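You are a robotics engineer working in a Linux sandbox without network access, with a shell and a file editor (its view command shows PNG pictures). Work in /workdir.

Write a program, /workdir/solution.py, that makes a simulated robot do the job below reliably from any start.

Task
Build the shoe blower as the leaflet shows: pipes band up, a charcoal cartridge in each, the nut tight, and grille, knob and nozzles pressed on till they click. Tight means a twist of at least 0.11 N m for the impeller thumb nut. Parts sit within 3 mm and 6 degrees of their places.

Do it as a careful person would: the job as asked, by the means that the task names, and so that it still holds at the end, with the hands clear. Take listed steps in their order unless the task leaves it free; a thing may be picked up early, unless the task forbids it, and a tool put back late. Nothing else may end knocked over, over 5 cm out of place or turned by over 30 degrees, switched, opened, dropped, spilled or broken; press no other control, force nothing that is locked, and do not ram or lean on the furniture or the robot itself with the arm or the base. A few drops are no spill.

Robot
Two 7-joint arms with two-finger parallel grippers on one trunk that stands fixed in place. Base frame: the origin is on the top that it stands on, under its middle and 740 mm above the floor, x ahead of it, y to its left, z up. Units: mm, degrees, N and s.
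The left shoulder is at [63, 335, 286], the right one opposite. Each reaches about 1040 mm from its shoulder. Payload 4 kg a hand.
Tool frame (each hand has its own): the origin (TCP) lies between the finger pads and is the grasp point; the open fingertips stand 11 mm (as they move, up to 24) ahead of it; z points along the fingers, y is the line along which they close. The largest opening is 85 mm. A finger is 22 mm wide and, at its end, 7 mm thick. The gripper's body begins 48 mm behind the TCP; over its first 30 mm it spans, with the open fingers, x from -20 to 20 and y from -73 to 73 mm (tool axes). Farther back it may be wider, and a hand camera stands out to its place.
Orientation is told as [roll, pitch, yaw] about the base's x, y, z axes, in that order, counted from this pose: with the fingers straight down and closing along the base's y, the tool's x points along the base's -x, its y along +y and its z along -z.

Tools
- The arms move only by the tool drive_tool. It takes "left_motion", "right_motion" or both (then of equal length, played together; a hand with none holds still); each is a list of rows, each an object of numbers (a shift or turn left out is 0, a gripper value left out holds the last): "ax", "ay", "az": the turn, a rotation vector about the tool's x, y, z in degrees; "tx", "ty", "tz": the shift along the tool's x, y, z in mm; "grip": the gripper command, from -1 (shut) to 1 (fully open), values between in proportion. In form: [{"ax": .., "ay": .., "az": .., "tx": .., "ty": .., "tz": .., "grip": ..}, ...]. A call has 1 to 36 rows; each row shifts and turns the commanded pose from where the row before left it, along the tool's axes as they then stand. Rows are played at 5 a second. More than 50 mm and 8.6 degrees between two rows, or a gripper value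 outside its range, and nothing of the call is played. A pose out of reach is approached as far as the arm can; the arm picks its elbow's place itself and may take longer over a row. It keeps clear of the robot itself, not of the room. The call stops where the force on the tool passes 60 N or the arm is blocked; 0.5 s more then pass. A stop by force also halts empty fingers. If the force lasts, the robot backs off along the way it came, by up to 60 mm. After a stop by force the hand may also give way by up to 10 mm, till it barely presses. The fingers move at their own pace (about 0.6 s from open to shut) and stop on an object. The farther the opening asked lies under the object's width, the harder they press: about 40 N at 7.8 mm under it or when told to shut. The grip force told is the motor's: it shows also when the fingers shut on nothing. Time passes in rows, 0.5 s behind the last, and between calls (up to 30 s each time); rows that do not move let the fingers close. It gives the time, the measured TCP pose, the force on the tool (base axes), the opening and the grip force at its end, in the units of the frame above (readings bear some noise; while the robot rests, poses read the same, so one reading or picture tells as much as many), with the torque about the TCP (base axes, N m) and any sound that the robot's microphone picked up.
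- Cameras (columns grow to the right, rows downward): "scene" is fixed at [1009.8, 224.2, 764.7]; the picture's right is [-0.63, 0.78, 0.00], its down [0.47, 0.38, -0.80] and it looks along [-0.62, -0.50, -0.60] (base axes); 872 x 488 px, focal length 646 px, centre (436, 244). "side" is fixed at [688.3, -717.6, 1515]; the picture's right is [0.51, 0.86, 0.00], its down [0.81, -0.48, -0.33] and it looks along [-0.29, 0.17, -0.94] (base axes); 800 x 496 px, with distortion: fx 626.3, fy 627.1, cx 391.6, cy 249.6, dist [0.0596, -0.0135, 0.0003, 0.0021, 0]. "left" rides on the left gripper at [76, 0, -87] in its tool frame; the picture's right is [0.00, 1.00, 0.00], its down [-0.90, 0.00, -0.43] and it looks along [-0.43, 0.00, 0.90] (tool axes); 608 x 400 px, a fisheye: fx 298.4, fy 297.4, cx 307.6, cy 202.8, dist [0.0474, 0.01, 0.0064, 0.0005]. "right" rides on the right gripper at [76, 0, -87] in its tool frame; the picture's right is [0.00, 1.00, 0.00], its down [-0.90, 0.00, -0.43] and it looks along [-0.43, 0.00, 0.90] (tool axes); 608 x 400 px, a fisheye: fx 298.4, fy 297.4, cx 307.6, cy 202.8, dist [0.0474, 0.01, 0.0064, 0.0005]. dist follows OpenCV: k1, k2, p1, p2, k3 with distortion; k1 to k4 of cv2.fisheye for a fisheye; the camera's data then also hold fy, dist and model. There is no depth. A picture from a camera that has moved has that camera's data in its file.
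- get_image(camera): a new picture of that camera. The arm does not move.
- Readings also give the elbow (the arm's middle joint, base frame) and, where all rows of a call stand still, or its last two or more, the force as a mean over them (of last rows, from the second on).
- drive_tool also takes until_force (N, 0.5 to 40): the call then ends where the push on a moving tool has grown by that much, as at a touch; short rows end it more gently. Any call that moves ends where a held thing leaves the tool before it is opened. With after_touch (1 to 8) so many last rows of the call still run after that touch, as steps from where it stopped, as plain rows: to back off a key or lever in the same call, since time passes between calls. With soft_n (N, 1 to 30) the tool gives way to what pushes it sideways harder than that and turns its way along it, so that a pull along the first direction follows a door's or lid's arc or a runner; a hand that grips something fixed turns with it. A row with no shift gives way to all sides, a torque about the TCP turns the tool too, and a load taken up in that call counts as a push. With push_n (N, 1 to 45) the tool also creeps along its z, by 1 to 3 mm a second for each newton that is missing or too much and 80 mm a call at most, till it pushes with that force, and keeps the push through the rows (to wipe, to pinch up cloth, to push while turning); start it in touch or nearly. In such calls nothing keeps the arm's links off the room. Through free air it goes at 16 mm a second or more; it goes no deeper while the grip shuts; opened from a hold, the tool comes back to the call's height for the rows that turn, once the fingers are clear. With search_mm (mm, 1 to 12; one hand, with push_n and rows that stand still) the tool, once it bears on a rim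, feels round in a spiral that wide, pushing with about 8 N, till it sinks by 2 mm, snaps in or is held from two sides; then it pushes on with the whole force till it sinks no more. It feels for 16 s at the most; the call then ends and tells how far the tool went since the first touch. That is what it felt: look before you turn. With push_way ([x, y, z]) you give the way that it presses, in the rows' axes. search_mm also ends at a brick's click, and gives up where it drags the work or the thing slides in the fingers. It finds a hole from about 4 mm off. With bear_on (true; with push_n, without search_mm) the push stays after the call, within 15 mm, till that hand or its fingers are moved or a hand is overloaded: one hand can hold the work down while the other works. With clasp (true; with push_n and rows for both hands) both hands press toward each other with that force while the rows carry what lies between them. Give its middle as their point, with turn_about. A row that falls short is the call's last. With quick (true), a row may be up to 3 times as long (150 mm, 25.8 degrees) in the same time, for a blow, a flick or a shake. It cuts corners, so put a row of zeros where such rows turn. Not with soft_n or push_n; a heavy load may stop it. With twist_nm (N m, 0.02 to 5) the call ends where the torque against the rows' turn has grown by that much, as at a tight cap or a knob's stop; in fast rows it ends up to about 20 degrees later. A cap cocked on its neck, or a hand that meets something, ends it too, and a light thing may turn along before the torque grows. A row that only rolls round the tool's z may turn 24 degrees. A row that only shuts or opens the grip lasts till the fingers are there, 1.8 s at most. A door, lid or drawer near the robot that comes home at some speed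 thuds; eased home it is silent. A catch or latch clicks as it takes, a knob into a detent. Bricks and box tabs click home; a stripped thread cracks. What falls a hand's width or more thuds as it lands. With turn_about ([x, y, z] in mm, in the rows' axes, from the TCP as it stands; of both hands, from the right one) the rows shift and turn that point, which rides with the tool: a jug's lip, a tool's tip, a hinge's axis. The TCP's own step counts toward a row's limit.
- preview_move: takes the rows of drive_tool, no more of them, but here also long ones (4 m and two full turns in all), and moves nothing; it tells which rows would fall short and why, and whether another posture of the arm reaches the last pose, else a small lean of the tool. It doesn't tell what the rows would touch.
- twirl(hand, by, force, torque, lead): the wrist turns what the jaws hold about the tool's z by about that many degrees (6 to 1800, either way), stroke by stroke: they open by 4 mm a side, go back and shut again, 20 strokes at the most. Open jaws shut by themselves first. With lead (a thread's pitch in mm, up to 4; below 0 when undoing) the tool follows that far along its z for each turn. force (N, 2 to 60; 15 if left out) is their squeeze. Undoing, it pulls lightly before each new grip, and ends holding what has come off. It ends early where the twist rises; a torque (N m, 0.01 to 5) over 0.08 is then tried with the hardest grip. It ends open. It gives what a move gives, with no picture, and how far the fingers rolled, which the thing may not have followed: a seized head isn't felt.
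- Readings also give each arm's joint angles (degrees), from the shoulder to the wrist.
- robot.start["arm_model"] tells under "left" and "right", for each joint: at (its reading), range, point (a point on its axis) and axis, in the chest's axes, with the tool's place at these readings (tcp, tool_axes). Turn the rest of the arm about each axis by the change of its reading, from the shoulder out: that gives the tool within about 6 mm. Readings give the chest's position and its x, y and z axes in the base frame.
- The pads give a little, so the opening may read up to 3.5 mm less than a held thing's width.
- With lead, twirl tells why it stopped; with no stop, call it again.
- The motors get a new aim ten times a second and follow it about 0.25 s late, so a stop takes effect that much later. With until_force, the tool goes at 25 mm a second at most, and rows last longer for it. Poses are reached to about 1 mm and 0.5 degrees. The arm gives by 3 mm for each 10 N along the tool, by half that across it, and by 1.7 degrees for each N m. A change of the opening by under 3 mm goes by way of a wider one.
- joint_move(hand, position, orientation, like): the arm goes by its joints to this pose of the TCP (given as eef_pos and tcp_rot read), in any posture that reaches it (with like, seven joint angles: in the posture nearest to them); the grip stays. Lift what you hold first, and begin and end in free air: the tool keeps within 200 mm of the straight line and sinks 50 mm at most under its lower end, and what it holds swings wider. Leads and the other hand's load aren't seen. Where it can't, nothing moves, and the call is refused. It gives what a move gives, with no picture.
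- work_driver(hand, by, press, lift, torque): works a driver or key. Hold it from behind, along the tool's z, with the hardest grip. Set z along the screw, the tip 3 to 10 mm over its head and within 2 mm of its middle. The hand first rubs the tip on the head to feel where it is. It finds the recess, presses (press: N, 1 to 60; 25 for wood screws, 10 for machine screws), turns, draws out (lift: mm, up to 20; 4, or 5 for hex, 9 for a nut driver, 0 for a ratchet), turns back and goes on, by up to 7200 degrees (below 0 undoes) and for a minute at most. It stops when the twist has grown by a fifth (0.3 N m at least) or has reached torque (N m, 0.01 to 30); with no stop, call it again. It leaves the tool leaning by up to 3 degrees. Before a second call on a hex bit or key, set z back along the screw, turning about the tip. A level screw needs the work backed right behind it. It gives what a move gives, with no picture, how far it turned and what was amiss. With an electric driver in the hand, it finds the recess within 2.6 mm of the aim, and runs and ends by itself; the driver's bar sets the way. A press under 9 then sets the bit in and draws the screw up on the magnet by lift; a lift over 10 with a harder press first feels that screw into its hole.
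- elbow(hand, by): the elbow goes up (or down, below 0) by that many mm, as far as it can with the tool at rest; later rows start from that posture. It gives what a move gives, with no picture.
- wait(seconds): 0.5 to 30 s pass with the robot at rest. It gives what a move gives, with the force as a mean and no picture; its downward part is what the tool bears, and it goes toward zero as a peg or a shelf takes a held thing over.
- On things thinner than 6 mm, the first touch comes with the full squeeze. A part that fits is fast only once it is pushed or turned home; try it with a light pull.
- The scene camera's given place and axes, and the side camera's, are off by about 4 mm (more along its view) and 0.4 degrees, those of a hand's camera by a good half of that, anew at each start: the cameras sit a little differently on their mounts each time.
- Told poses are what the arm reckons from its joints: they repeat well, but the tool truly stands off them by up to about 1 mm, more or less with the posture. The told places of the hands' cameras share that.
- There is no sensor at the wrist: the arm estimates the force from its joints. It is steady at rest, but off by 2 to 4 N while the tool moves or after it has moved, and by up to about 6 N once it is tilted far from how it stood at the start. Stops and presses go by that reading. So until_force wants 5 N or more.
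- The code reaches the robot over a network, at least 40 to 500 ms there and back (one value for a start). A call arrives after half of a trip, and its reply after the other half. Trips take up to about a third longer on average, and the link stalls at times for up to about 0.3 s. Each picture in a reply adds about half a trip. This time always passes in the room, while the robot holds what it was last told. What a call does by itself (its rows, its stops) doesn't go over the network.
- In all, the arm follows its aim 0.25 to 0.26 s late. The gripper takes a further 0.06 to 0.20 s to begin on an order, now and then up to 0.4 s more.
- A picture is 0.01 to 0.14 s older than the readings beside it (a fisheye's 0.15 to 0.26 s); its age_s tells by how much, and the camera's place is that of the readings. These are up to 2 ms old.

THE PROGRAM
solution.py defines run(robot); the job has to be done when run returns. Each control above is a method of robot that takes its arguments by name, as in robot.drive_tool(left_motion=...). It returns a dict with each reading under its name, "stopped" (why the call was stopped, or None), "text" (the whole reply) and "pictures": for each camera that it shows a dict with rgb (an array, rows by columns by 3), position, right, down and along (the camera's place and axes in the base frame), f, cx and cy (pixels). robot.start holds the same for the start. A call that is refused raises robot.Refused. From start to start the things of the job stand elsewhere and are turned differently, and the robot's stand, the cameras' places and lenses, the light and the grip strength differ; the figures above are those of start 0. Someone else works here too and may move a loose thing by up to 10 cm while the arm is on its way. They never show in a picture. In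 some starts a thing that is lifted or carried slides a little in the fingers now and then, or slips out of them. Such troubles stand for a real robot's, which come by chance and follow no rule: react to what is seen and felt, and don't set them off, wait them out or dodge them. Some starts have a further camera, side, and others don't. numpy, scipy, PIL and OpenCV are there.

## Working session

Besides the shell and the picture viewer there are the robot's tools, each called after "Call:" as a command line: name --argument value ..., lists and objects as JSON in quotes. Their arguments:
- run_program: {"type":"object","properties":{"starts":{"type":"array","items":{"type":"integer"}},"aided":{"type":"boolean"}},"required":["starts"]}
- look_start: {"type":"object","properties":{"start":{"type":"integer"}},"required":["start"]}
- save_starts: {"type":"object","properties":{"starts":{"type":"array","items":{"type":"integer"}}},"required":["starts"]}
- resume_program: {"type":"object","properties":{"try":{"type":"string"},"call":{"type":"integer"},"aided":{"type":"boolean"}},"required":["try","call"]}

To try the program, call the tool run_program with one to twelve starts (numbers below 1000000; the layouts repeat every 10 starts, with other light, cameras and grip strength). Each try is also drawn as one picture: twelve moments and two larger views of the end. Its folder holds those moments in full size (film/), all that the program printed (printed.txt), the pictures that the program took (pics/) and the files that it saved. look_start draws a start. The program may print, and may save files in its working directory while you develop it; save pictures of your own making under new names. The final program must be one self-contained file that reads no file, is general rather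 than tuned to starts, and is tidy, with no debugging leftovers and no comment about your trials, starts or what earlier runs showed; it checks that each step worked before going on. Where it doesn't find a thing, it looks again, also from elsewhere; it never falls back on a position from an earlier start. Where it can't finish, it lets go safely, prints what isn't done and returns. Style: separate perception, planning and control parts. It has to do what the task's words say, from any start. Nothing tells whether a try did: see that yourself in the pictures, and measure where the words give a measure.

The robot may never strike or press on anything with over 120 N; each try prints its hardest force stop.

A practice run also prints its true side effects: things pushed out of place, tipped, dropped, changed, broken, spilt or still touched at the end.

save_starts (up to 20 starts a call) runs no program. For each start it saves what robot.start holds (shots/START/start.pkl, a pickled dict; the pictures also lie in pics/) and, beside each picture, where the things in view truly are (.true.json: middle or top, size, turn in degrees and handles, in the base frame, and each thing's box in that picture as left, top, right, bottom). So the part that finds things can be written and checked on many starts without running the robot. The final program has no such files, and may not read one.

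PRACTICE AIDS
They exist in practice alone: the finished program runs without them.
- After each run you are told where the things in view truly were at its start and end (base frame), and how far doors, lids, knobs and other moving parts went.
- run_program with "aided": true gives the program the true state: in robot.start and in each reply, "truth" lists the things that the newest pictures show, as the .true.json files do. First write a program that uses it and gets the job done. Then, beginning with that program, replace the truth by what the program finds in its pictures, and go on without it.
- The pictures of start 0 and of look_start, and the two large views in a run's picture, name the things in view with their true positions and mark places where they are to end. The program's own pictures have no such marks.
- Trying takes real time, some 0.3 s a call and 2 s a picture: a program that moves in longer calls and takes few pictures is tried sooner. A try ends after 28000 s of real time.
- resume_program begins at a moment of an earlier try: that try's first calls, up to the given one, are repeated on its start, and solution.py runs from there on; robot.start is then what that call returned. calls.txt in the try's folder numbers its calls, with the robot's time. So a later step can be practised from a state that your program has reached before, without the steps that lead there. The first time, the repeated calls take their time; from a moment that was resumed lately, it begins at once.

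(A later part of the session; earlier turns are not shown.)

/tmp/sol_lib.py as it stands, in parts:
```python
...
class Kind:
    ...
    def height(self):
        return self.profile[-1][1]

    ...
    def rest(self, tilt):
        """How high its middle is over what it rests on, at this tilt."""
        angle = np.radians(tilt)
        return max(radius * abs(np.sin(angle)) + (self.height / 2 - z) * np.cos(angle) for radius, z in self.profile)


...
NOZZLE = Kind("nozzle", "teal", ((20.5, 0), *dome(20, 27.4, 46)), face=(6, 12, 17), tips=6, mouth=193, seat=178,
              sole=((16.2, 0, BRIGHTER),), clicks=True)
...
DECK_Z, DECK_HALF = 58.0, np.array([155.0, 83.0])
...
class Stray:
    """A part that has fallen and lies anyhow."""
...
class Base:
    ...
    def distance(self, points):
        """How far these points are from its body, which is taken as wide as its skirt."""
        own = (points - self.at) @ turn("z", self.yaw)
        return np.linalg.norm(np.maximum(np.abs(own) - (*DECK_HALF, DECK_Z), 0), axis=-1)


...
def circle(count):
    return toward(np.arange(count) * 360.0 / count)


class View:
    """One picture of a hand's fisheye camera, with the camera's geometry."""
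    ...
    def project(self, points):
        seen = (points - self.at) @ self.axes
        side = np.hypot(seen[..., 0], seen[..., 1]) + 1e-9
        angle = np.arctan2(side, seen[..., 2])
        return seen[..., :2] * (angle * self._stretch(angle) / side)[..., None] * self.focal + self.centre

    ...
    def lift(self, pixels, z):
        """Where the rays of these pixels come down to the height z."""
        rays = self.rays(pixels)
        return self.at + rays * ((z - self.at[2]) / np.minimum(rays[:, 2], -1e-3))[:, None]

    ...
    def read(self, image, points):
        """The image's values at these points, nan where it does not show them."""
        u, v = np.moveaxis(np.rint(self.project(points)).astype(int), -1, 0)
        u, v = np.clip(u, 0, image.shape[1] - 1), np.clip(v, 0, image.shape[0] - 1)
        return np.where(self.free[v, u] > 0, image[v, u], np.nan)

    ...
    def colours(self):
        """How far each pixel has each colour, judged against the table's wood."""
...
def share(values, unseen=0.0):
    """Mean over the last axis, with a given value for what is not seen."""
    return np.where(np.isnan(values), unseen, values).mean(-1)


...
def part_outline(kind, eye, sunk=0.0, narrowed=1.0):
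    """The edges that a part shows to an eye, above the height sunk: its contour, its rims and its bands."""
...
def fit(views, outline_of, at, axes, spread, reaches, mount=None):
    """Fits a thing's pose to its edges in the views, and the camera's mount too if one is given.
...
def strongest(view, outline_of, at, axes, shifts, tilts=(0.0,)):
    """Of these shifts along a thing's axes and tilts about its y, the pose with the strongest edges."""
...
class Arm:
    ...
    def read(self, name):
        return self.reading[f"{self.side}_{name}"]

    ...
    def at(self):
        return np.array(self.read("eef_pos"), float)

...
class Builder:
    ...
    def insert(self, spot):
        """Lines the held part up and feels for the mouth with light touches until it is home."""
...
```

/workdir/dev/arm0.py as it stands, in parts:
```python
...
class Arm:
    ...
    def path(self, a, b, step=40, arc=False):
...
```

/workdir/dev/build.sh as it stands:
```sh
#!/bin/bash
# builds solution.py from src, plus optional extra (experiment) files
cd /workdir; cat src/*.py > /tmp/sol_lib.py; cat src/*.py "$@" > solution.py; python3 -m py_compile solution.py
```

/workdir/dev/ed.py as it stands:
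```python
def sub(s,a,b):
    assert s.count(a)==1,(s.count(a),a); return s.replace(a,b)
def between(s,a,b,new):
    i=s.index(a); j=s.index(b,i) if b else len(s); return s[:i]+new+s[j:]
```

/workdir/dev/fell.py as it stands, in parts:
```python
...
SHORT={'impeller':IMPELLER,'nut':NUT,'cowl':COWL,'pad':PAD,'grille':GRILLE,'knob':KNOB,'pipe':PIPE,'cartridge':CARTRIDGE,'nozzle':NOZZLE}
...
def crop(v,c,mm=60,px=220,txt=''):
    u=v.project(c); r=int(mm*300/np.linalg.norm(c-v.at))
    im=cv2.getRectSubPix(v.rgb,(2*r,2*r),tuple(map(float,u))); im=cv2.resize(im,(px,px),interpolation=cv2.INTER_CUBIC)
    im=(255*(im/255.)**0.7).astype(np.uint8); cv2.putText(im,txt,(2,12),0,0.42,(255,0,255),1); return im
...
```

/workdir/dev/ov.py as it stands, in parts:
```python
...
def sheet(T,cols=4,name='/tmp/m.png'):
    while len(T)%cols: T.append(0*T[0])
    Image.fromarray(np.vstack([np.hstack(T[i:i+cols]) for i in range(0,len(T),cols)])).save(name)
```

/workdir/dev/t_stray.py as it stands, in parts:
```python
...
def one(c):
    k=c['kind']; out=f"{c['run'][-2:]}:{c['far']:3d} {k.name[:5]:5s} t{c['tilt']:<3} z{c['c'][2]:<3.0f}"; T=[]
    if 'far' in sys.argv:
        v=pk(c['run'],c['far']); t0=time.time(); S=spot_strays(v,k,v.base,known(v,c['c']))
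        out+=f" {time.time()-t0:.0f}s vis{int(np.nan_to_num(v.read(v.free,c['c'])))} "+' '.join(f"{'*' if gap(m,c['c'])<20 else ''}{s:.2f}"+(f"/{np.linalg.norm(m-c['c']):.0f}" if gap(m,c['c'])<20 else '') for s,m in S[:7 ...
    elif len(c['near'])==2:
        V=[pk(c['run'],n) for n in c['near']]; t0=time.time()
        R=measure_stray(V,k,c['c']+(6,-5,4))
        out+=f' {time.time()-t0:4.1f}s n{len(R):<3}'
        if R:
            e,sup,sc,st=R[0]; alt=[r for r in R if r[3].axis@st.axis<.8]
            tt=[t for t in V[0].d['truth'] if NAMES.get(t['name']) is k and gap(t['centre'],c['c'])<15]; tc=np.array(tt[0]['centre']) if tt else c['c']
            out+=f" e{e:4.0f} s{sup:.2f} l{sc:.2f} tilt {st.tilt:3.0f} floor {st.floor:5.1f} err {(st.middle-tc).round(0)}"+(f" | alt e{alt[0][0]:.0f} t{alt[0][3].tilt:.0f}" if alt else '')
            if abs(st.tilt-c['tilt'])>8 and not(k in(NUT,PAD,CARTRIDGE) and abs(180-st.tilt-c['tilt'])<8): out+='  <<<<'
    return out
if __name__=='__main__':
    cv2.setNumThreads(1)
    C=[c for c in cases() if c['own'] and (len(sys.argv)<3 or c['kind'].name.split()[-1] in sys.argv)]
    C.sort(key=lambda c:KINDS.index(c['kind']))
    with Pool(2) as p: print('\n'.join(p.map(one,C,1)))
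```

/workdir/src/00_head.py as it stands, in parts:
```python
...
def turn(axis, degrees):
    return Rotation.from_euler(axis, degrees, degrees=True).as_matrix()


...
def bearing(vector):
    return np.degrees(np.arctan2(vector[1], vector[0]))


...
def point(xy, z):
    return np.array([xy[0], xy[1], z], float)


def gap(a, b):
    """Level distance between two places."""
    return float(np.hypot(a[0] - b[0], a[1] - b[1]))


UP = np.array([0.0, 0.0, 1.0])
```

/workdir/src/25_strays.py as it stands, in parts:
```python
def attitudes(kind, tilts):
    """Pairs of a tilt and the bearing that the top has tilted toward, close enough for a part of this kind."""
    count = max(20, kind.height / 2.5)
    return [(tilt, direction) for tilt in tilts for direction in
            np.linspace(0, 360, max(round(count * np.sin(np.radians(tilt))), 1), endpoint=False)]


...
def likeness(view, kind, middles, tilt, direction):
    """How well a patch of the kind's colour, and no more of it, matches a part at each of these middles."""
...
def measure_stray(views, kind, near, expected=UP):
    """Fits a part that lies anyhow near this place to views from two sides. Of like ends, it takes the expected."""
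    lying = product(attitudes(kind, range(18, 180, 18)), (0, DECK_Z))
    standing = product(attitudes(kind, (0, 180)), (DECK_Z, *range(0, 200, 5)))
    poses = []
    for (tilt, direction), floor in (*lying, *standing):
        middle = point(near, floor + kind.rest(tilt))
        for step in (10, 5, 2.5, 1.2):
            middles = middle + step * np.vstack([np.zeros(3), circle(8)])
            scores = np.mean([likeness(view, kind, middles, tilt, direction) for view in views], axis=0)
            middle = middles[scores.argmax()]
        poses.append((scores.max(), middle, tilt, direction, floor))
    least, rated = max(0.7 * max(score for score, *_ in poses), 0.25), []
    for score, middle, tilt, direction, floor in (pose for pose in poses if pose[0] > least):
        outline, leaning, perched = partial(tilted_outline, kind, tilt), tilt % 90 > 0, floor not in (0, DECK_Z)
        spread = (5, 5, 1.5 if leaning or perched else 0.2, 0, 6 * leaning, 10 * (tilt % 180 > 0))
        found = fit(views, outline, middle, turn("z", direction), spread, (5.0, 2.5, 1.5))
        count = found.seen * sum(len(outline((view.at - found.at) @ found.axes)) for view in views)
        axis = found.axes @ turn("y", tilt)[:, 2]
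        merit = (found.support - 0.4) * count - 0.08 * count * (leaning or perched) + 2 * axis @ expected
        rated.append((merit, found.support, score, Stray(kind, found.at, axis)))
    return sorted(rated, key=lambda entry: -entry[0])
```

```bash
cd /workdir && python3 - <<'EOF'
import sys; sys.path.insert(0,'dev')
from ed import *
s=open('src/25_strays.py').read()
s=sub(s,'''        found = fit(views, outline, middle, turn("z", direction), spread, (5.0, 2.5, 1.5))
''','''        steps = np.linspace(-6, 6, 9)
        middle, axes = strongest(views[0], outline, middle, turn("z", direction), (steps, steps, [0]))
        found = fit(views, outline, middle, axes, spread, (6.0, 4.0, 2.5, 1.5))
''')
open('src/25_strays.py','w').write(s)
s=open('dev/t_stray.py').read()
s=sub(s,"""out+='  <<<<'
    return out""","""out+='  <<<<'
            if '<<' in out or sup<.6:
                for v in V:
                    w=View.__new__(View); w.__dict__.update(v.__dict__); ax=turn('z',bearing(st.axis))@turn('y',st.tilt); o=part_outline(k,(v.at-st.foot)@ax)
                    u=v.project(tc); r=max(k.radius*1.9,k.height*.75)*300/np.linalg.norm(tc-v.at); im=crop(v,tc,max(k.radius*1.9,k.height*.75),300,out[:22]); r=int(r)
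                    for p in (v.project(st.foot+o[:,:3]@ax.T)-u)*150/r+150: cv2.circle(im,tuple(map(int,p)),1,(255,0,255),-1)
                    T.append(im)
    return out,T""")
s=sub(s,"""    with Pool(2) as p: print('\\n'.join(p.map(one,C,1)))""","""    with Pool(2) as p: R=p.map(one,C,1)
    print('\\n'.join(o for o,T in R if T or 'far' in sys.argv or 'all' in sys.argv)); T=sum((T for o,T in R),[])
    if T: sheet(T,6)""")
s=sub(s,"(len(sys.argv)<3 or","(not set(sys.argv)&set(SHORT) or")
open('dev/t_stray.py','w').write(s)
EOF
dev/build.sh dev/spy.py; export OMP_NUM_THREADS=1 OPENBLAS_NUM_THREADS=1; time python3 dev/t_stray.py near
```

```text
20: 22 nut   t0   z6    2.7s n133 e  55 s0.87 l0.94 tilt  16 floor  -0.9 err [-1.  0.  2.] | alt e52 t180  <<<<
23: 21 nut   t0   z6    2.7s n129 e  41 s0.76 l0.95 tilt  16 floor  -0.6 err [-2.  1.  2.] | alt e40 t180  <<<<
27: 23 nut   t0   z6    2.6s n128 e  50 s0.83 l0.95 tilt  19 floor  -1.8 err [-1.  0.  1.] | alt e46 t161  <<<<
27:114 cartr t0   z78   3.5s n145 e  26 s0.51 l0.77 tilt   0 floor  58.0 err [-0.  1.  0.] | alt e19 t180
real	1m19.998s
user	2m36.728s
sys	0m0.845s
```

View /tmp/m.png

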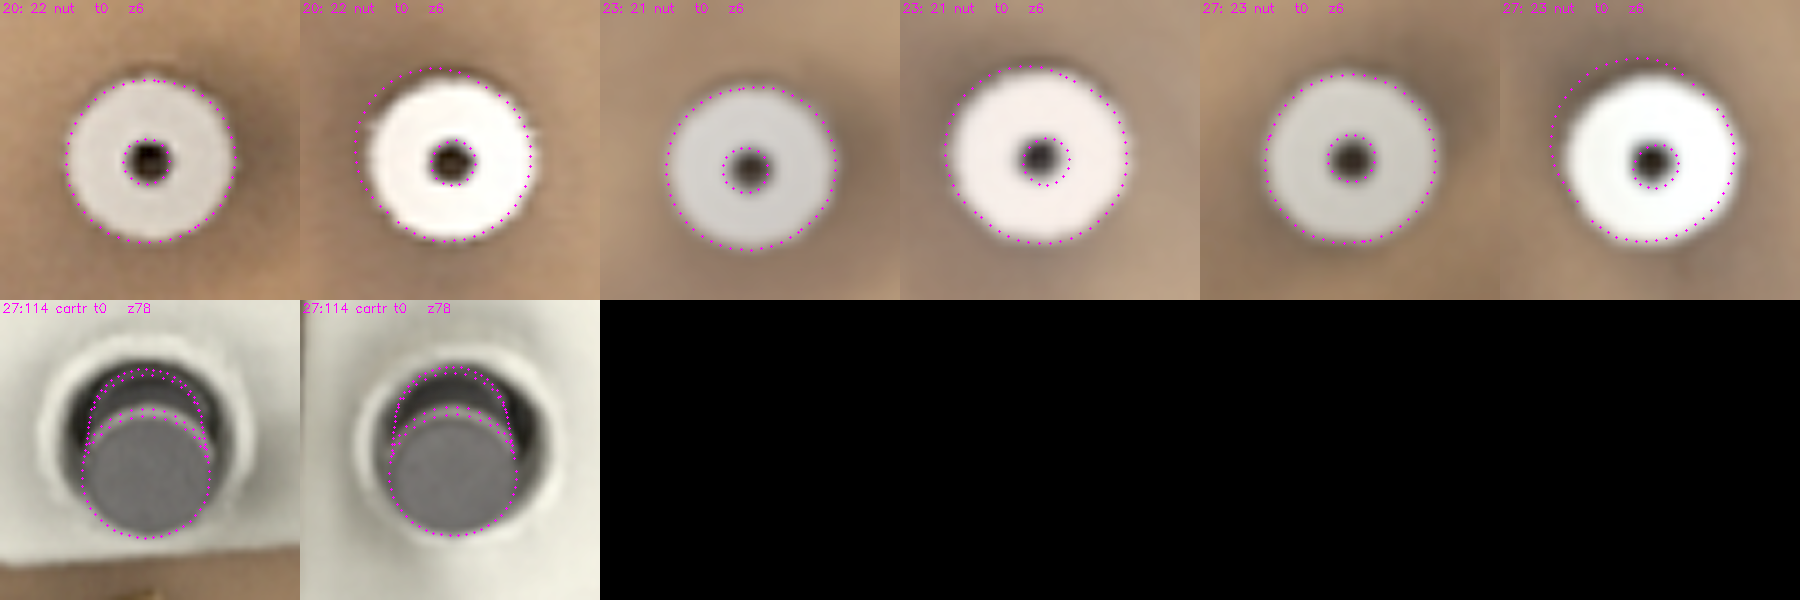

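```bash
cd /workdir && export OMP_NUM_THREADS=1 OPENBLAS_NUM_THREADS=1; time python3 dev/t_stray.py far
```

```text
22: 14 impel t169 z71  0s vis1 *0.98/7
27: 16 impel t0   z67  0s vis1 *1.03/2
34: 14 impel t0   z9   0s vis1 *1.03/1
20: 22 nut   t0   z6   1s vis1 *0.73/6 0.65 0.62 0.53 0.52 0.51 0.49
21: 23 nut   t0   z6   3s vis1 0.90 *0.83/7 0.67 0.66 0.64 0.63 0.59
22: 21 nut   t0   z6   2s vis1 1.14 *0.79/9 0.73 0.68 0.63 0.62 0.61
23: 21 nut   t0   z6   1s vis1 *0.78/7 0.65 0.61 0.59 0.58 0.54 0.51
27: 23 nut   t0   z6   1s vis1 0.82 *0.81/2 0.66 0.66 0.64 0.60 0.59
34: 21 nut   t90  z11  3s vis0 1.02 0.66 0.63 0.62 0.59 0.57 0.57
21: 30 cowl  t90  z87  1s vis1 *1.33/1 0.59 0.53 0.50 0.49 0.49 0.47
23: 28 cowl  t0   z23  0s vis1 *1.13/6 0.63 0.58 0.49 0.47 0.45
34: 26 cowl  t0   z23  0s vis1 *1.09/6 1.08 0.69 0.56 0.51 0.49 0.46
20: 37 filte t0   z7   0s vis1 *1.02/2
22: 52 filte t0   z7   0s vis1 *1.08/1
23: 35 filte t0   z53  0s vis1 *0.80/33 *0.70/33
27: 38 filte t171 z69  0s vis1 *1.04/4
34: 35 filte t0   z7   0s vis1 *1.16/2
20: 44 grill t8   z69  0s vis1 *1.08/6 0.92 0.88 0.78 0.73 0.66 0.55
21: 40 grill t0   z7   0s vis1 *1.01/3 0.90 0.69
22: 59 grill t0   z7   0s vis1 *1.06/4 0.47 0.46
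23: 42 grill t0   z65  0s vis1 *1.05/5 0.98 0.90 0.89 0.66 0.61 0.58
27: 45 grill t152 z78  0s vis1 *1.05/17 0.75 0.73 0.71 0.64 0.47
34: 42 grill t0   z7   0s vis1 *1.02/3 0.89 0.87 0.85 0.75 0.66 0.58
20: 51 knob  t88  z15  0s vis1 *1.01/2 0.86 0.83 0.83 0.71 0.70 0.62
21: 47 knob  t180 z67  0s vis1 0.90 *0.89/7 0.81 0.78 0.73 0.73 0.70
22: 66 knob  t180 z67  0s vis1 *1.00/3 0.86 0.72 0.70 0.70 0.69 0.68
23: 49 knob  t180 z67  0s vis1 *0.98/2 0.76 0.75 0.74 0.71 0.70 0.68
27: 52 knob  t0   z67  0s vis1 *1.10/1 0.88 0.82 0.81 0.81 0.79 0.75
34: 49 knob  t14  z70  0s vis1 0.86 *0.85/4 0.84 0.80 0.74 0.72 0.71
20: 66 pipe  t90  z16  5s vis1 *1.05/8 0.95 0.81 0.71 0.71 0.70 0.70
20: 82 pipe  t75  z31  6s vis1 *0.98/15 0.81 0.74 0.72 0.68 0.64 0.63
21: 62 pipe  t90  z16  10s vis1 0.84 *0.82/9 0.79 0.76 0.76 0.73 0.67
21: 76 pipe  t90  z16  7s vis1 0.85 *0.84/7 0.78 0.75 0.70 0.67 0.63
22: 81 pipe  t90  z16  8s vis1 *1.04/7 0.84 0.84 0.78 0.72 0.71 0.71
22: 98 pipe  t0   z75  4s vis1 *1.12/13 0.85 0.84 0.80 0.74 0.72 0.70
23: 64 pipe  t0   z145 10s vis1 0.78 0.77 0.77 0.77 0.72 0.69 0.69
23: 80 pipe  t90  z16  8s vis1 *0.95/8 0.78 0.76 0.72 0.70 0.70 0.69
27: 69 pipe  t90  z16  10s vis1 0.83 *0.80/10 0.79 0.72 0.71 0.70 0.67
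27: 86 pipe  t90  z15  8s vis0 0.74 0.72 0.71 0.69 0.64 0.62 0.61
34: 82 pipe  t90  z16  7s vis1 0.84 *0.77/6 0.71 0.69 0.68 0.55 0.54
20: 96 cartr t90  z12  0s vis1 *0.86/9 0.85 0.68 0.67 0.66 0.62 0.61
20:103 cartr t90  z12  0s vis1 *0.86/8 0.83 0.72 0.60 0.49 0.47 0.47
20:110 cartr t90  z12  0s vis0 0.68 0.57 0.57 0.57 0.55 0.51 0.50
21: 83 cartr t0   z78  1s vis1 *0.79/1 0.73 0.71 0.69 0.69 0.68 0.66
21: 90 cartr t90  z70  1s vis1 *0.85/10 0.82 0.78 0.75 0.70 0.70 0.67
21: 97 cartr t90  z12  0s vis1 0.91 *0.87/4 0.57 0.57 0.54 0.53 0.52
21: 97 cartr t90  z12  0s vis0 0.91 0.57 0.57 0.54 0.53 0.52 0.51
22:105 cartr t90  z12  1s vis1 0.80 0.77 0.76 *0.71/2 0.71 0.70 0.67
23: 86 cartr t90  z70  1s vis1 *0.80/7 0.78 0.73 0.69 0.66 0.62 0.60
23: 93 cartr t0   z78  1s vis1 *0.98/1 0.83 0.75 0.75 0.75 0.74 0.71
27: 93 cartr t0   z78  0s vis1 0.88 0.87 0.77 *0.70/2 0.68 0.59 0.52
27:100 cartr t90  z12  0s vis1 0.80 *0.78/9 0.62 0.60 0.54 0.53 0.52
27:107 cartr t90  z12  0s vis1 *0.84/8 0.83 0.81 0.63 0.59 0.57 0.54
27:114 cartr t0   z78  1s vis1 0.99 0.76 0.73 0.72 0.63 0.61 0.59
34: 87 cartr t90  z12  1s vis1 *0.95/8 0.86 0.66 0.65 0.63 0.59 0.58
34: 94 cartr t90  z12  1s vis1 *0.92/2 0.82 0.73 0.72 0.71 0.63 0.62
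34:101 cartr t90  z12  0s vis1 *0.93/9 0.88 0.81 0.76 0.59 0.55 0.52
20:117 nozzl t0   z22  0s vis1 1.11 0.99 *0.87/4 0.56 0.51 0.46
20:129 nozzl t156 z23  0s vis1 *0.92/5 0.82
21:131 nozzl t115 z21  0s vis1 *1.10/2 0.92 0.78 0.73 0.58
27:140 nozzl t180 z22  0s vis1 1.12 1.11 *0.98/11 0.97 0.66
real	0m54.585s
user	1m32.125s
sys	0m13.079s
```

```bash
cd /workdir && python3 - <<'EOF'
import sys; sys.path.insert(0,'dev')
from ed import *
s=open('src/25_strays.py').read()
s=between(s,'def spot_strays',None,'''def fit_stray(views, kind, middle, tilt, direction, rise):
    """Fits a part of about this pose to its edges; rise tells how far it may be off in height."""
    outline, steps = partial(tilted_outline, kind, tilt), np.linspace(-6, 6, 9)
    middle, axes = strongest(views[0], outline, middle, turn("z", direction), (steps, steps, [0]))
    spread = (5, 5, rise, 0, 6 * (tilt % 90 > 0), 10 * (tilt % 180 > 0))
    found = fit(views, outline, middle, axes, spread, (6.0, 4.0, 2.5, 1.5))
    count = found.seen * sum(len(outline((view.at - found.at) @ found.axes)) for view in views)
    return Stray(kind, found.at, found.axes @ turn("y", tilt)[:, 2]), found.support, count


def spot_strays(view, kind, base, columns):
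    """Places apart from the columns at which a view may show a fallen part of this kind, the likeliest first."""
    pixels = 3.0 * np.argwhere((view.free * view.colours[kind.colour])[::3, ::3] > 0.5)[:, ::-1]
    x, y, radius, _, top = np.array(columns, float).T
    size, poses = np.hypot(kind.radius, kind.height / 2), []
    for tilt, floor in product((0, 90), (0, DECK_Z)):
        middles = view.lift(pixels, floor + kind.rest(tilt))
        taken = (np.hypot(middles[:, :1] - x, middles[:, 1:2] - y) < radius) & (middles[:, 2:] < top)
        on_deck = base.distance(middles * (1, 1, 0)) == 0
        on_wood = share(view.read(view.colours["wood"], middles[:, None] + 1.4 * size * circle(16))) > 0.35
        close = np.linalg.norm(middles - view.at, axis=1) < 1.6 * view.at[2]
        middles = middles[(on_deck if floor else on_wood & ~on_deck) & close & ~taken.any(1)]
        for attitude in attitudes(kind, [tilt]):
            scores = likeness(view, kind, middles, *attitude)
            poses += [(score, middle, *attitude) for score, middle in zip(scores, middles) if score > 0.55]
    poses.sort(key=lambda pose: -pose[0])
    rated = []
    while poses and len(rated) < 8:
        score, middle, *_ = poses[0]
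        alike = {pose[2:]: pose[1] for pose in reversed(poses) if gap(pose[1], middle) < size}
        poses = [pose for pose in poses if gap(pose[1], middle) >= size]
        stray, support, _ = max((fit_stray([view], kind, at, *attitude, 0.2) for attitude, at in alike.items()),
                                key=lambda entry: entry[1])
        rated.append((score * support, stray.middle))
    return sorted(rated, key=lambda entry: -entry[0])


def measure_stray(views, kind, near, expected=UP):
    """Fits a part that lies anyhow near this place to views from two sides. Of like ends, it takes the expected."""
    lying = product(attitudes(kind, range(18, 180, 18)), (0, DECK_Z))
    standing = product(attitudes(kind, (0, 180)), (DECK_Z, *range(0, 200, 5)))
    poses = []
    for (tilt, direction), floor in (*lying, *standing):
        middle = point(near, floor + kind.rest(tilt))
        for step in (10, 5, 2.5, 1.2):
            middles = middle + step * np.vstack([np.zeros(3), circle(8)])
            scores = np.mean([likeness(view, kind, middles, tilt, direction) for view in views], axis=0)
            middle = middles[scores.argmax()]
        poses.append((scores.max(), middle, tilt, direction, floor))
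    least, rated = max(0.7 * max(score for score, *_ in poses), 0.25), []
    for score, middle, tilt, direction, floor in (pose for pose in poses if pose[0] > least):
        propped = tilt % 90 > 0 or floor not in (0, DECK_Z)
        stray, support, count = fit_stray(views, kind, middle, tilt, direction, 1.5 if propped else 0.2)
        merit = (support - 0.4 - propped * (0.05 if kind is NOZZLE else 0.2)) * count + 2 * stray.axis @ expected
        rated.append((merit, support, score, stray))
    return sorted(rated, key=lambda entry: -entry[0])
''')
open('src/25_strays.py','w').write(s)
EOF
dev/build.sh dev/spy.py; export OMP_NUM_THREADS=1 OPENBLAS_NUM_THREADS=1; time python3 dev/t_stray.py far;  python3 dev/t_stray.py near
```

```text
22: 14 impel t169 z71  0s vis1 *0.42/14 0.24
27: 16 impel t0   z67  0s vis1 *0.99/0
34: 14 impel t0   z9   0s vis1 *0.97/1
20: 22 nut   t0   z6   1s vis1 *0.65/0 0.25 0.23
21: 23 nut   t0   z6   3s vis1 *0.67/1 0.35 0.24 0.22 0.20 0.19 0.17
22: 21 nut   t0   z6   2s vis1 *0.57/2 0.31 0.29 0.24 0.23 0.20 0.18
23: 21 nut   t0   z6   1s vis1 *0.56/2 0.45 0.23 0.19 0.17 0.14
27: 23 nut   t0   z6   2s vis1 *0.63/1 0.39 0.27 0.22 0.18 0.17 0.16
34: 21 nut   t90  z11  3s vis0 0.37 0.26 0.26 0.24 0.21 0.20 0.20
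21: 30 cowl  t90  z87  1s vis1 *1.17/1 0.18
23: 28 cowl  t0   z23  1s vis1 *0.84/1 0.21 0.19 0.14
34: 26 cowl  t0   z23  1s vis1 *1.01/1 0.59 0.16
20: 37 filte t0   z7   0s vis1 *0.70/1
22: 52 filte t0   z7   0s vis1 *0.74/1
23: 35 filte t0   z53  0s vis1 *0.24/31 *0.23/32
27: 38 filte t171 z69  0s vis1 *0.55/6
34: 35 filte t0   z7   0s vis1 *1.14/1
20: 44 grill t8   z69  2s vis1 *0.88/5 0.32 0.32 0.26 0.24 0.22 0.15
21: 40 grill t0   z7   1s vis1 *0.97/1 0.31 0.29 0.22
22: 59 grill t0   z7   1s vis1 *0.97/0 0.23
23: 42 grill t0   z65  3s vis1 *1.04/1 0.35 0.27 0.27 0.26 0.24 0.15
27: 45 grill t152 z78  2s vis1 0.39 0.34 0.34 0.24 0.23 0.20
34: 42 grill t0   z7   1s vis1 *0.97/1 0.35 0.34 0.27 0.22 0.20 0.13
20: 51 knob  t88  z15  1s vis1 *0.99/1 0.41 0.39 0.36 0.28 0.28 0.27
21: 47 knob  t180 z67  1s vis1 *0.89/0 0.41 0.36 0.35 0.35 0.34 0.31
22: 66 knob  t180 z67  1s vis1 *1.00/0 0.38 0.38 0.36 0.34 0.34 0.24
23: 49 knob  t180 z67  1s vis1 *0.97/1 0.43 0.37 0.35 0.34 0.33 0.19
27: 52 knob  t0   z67  1s vis1 *1.10/0 0.48 0.39 0.38 0.36 0.36 0.29
34: 49 knob  t14  z70  1s vis1 *0.55/4 0.43 0.41 0.33 0.31 0.27 0.27
20: 66 pipe  t90  z16  7s vis1 *1.02/1 0.43 0.41 0.27 0.23 0.20 0.19
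20: 82 pipe  t75  z31  8s vis1 *0.43/16 0.27 0.21 0.19 0.18 0.18 0.14
21: 62 pipe  t90  z16  11s vis1 0.47 *0.47/1 0.29 0.25 0.24 0.23 0.21
21: 76 pipe  t90  z16  8s vis1 *0.46/1 0.30 0.28 0.26 0.22 0.19 0.18
22: 81 pipe  t90  z16  9s vis1 *1.00/0 0.53 0.38 0.28 0.28 0.27 0.21
22: 98 pipe  t0   z75  7s vis1 *0.47/12 0.24 0.23 0.23 0.20 0.20 0.20
23: 64 pipe  t0   z145 10s vis1 0.54 0.47 0.28 0.27 0.22 0.20 0.19
23: 80 pipe  t90  z16  9s vis1 *0.68/1 0.30 0.28 0.21 0.19 0.19 0.19
27: 69 pipe  t90  z16  10s vis1 *0.66/2 0.27 0.23 0.20 0.19 0.18 0.18
27: 86 pipe  t90  z15  8s vis0 0.29 0.27 0.26 0.24 0.20 0.19 0.18
34: 82 pipe  t90  z16  7s vis1 *0.49/0 0.24 0.21 0.20 0.20 0.12 0.11
20: 96 cartr t90  z12  1s vis1 *0.76/1 0.48 0.26 0.26 0.25 0.17
20:103 cartr t90  z12  0s vis1 *0.79/2 0.34 0.22
20:110 cartr t90  z12  0s vis0 0.30 0.20 0.14 0.12
21: 83 cartr t0   z78  1s vis1 0.61 *0.61/1 0.27 0.21 0.20 0.19 0.18
21: 90 cartr t90  z70  2s vis1 *0.58/1 0.40 0.30 0.25 0.25 0.25 0.24
21: 97 cartr t90  z12  1s vis1 *0.84/1 0.32 0.21
21: 97 cartr t90  z12  0s vis0 0.32 0.21
22:105 cartr t90  z12  1s vis1 *0.60/1 0.40 0.39 0.32 0.31 0.21 0.18
23: 86 cartr t90  z70  1s vis1 *0.61/1 0.38 0.30 0.29 0.20 0.18 0.18
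23: 93 cartr t0   z78  1s vis1 *0.62/1 0.40 *0.30/69 0.20 0.19 0.18 0.17
27: 93 cartr t0   z78  1s vis1 0.45 *0.44/1 0.26 0.26 0.22 0.20 0.12
27:100 cartr t90  z12  1s vis1 *0.70/1 0.29 0.21 0.12
27:107 cartr t90  z12  1s vis1 *0.77/0 0.36 0.23 0.20 0.16
27:114 cartr t0   z78  1s vis1 0.43 0.35 0.27 0.25 0.13 0.13 0.12
34: 87 cartr t90  z12  1s vis1 *0.87/1 0.29 0.25 0.23 0.23 0.18 0.14
34: 94 cartr t90  z12  1s vis1 *0.85/1 0.29 0.24 0.23 0.19 0.14 0.14
34:101 cartr t90  z12  1s vis1 *0.78/1 0.37 0.34 0.28 0.19
20:117 nozzl t0   z22  1s vis1 0.99 *0.71/2 0.66 0.14
20:129 nozzl t156 z23  0s vis1 *0.74/8 0.44
21:131 nozzl t115 z21  1s vis1 0.77 *0.72/1 0.62 0.46
27:140 nozzl t180 z22  1s vis1 0.82 0.79 0.76 *0.56/8 0.38
27: 38 filte t171 z69   3.1s n146 e  33 s0.58 l1.05 tilt   0 floor  58.0 err [-0. -1. -4.] | alt e31 t180  <<<<
27:114 cartr t0   z78   3.7s n145 e  26 s0.51 l0.77 tilt   0 floor  58.0 err [-0.  1.  0.] | alt e19 t180
real	1m13.624s
user	2m15.492s
sys	0m8.938s
```

```bash
cd /workdir; wc -l src/*.py dev/*.py; cat dev/build.sh
```

```text
    46 src/00_head.py
   153 src/10_kit.py
   548 src/20_perception.py
    95 src/25_strays.py
   162 src/30_planning.py
   110 src/40_control.py
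   382 src/50_job.py
   100 dev/arm0.py
    48 dev/ba_base.py
    14 dev/dropper.py
     4 dev/ed.py
    19 dev/ev.py
    26 dev/fell.py
    83 dev/geo.py
    15 dev/holds.py
    16 dev/mont.py
    14 dev/ov.py
    20 dev/ovb.py
    22 dev/prof.py
    32 dev/prof2.py
    81 dev/spy.py
    24 dev/sum.py
    23 dev/t_base.py
    14 dev/t_base2.py
    15 dev/t_bench.py
    15 dev/t_bias.py
    25 dev/t_detect.py
    14 dev/t_hold.py
    29 dev/t_noz.py
    37 dev/t_stray.py
    10 dev/vm.py
    58 dev/x0.py
    38 dev/xlib.py
  2292 total
#!/bin/bash
# builds solution.py from src, plus optional extra (experiment) files
cd /workdir; cat src/*.py > /tmp/sol_lib.py; cat src/*.py "$@" > solution.py; python3 -m py_compile solution.py
```

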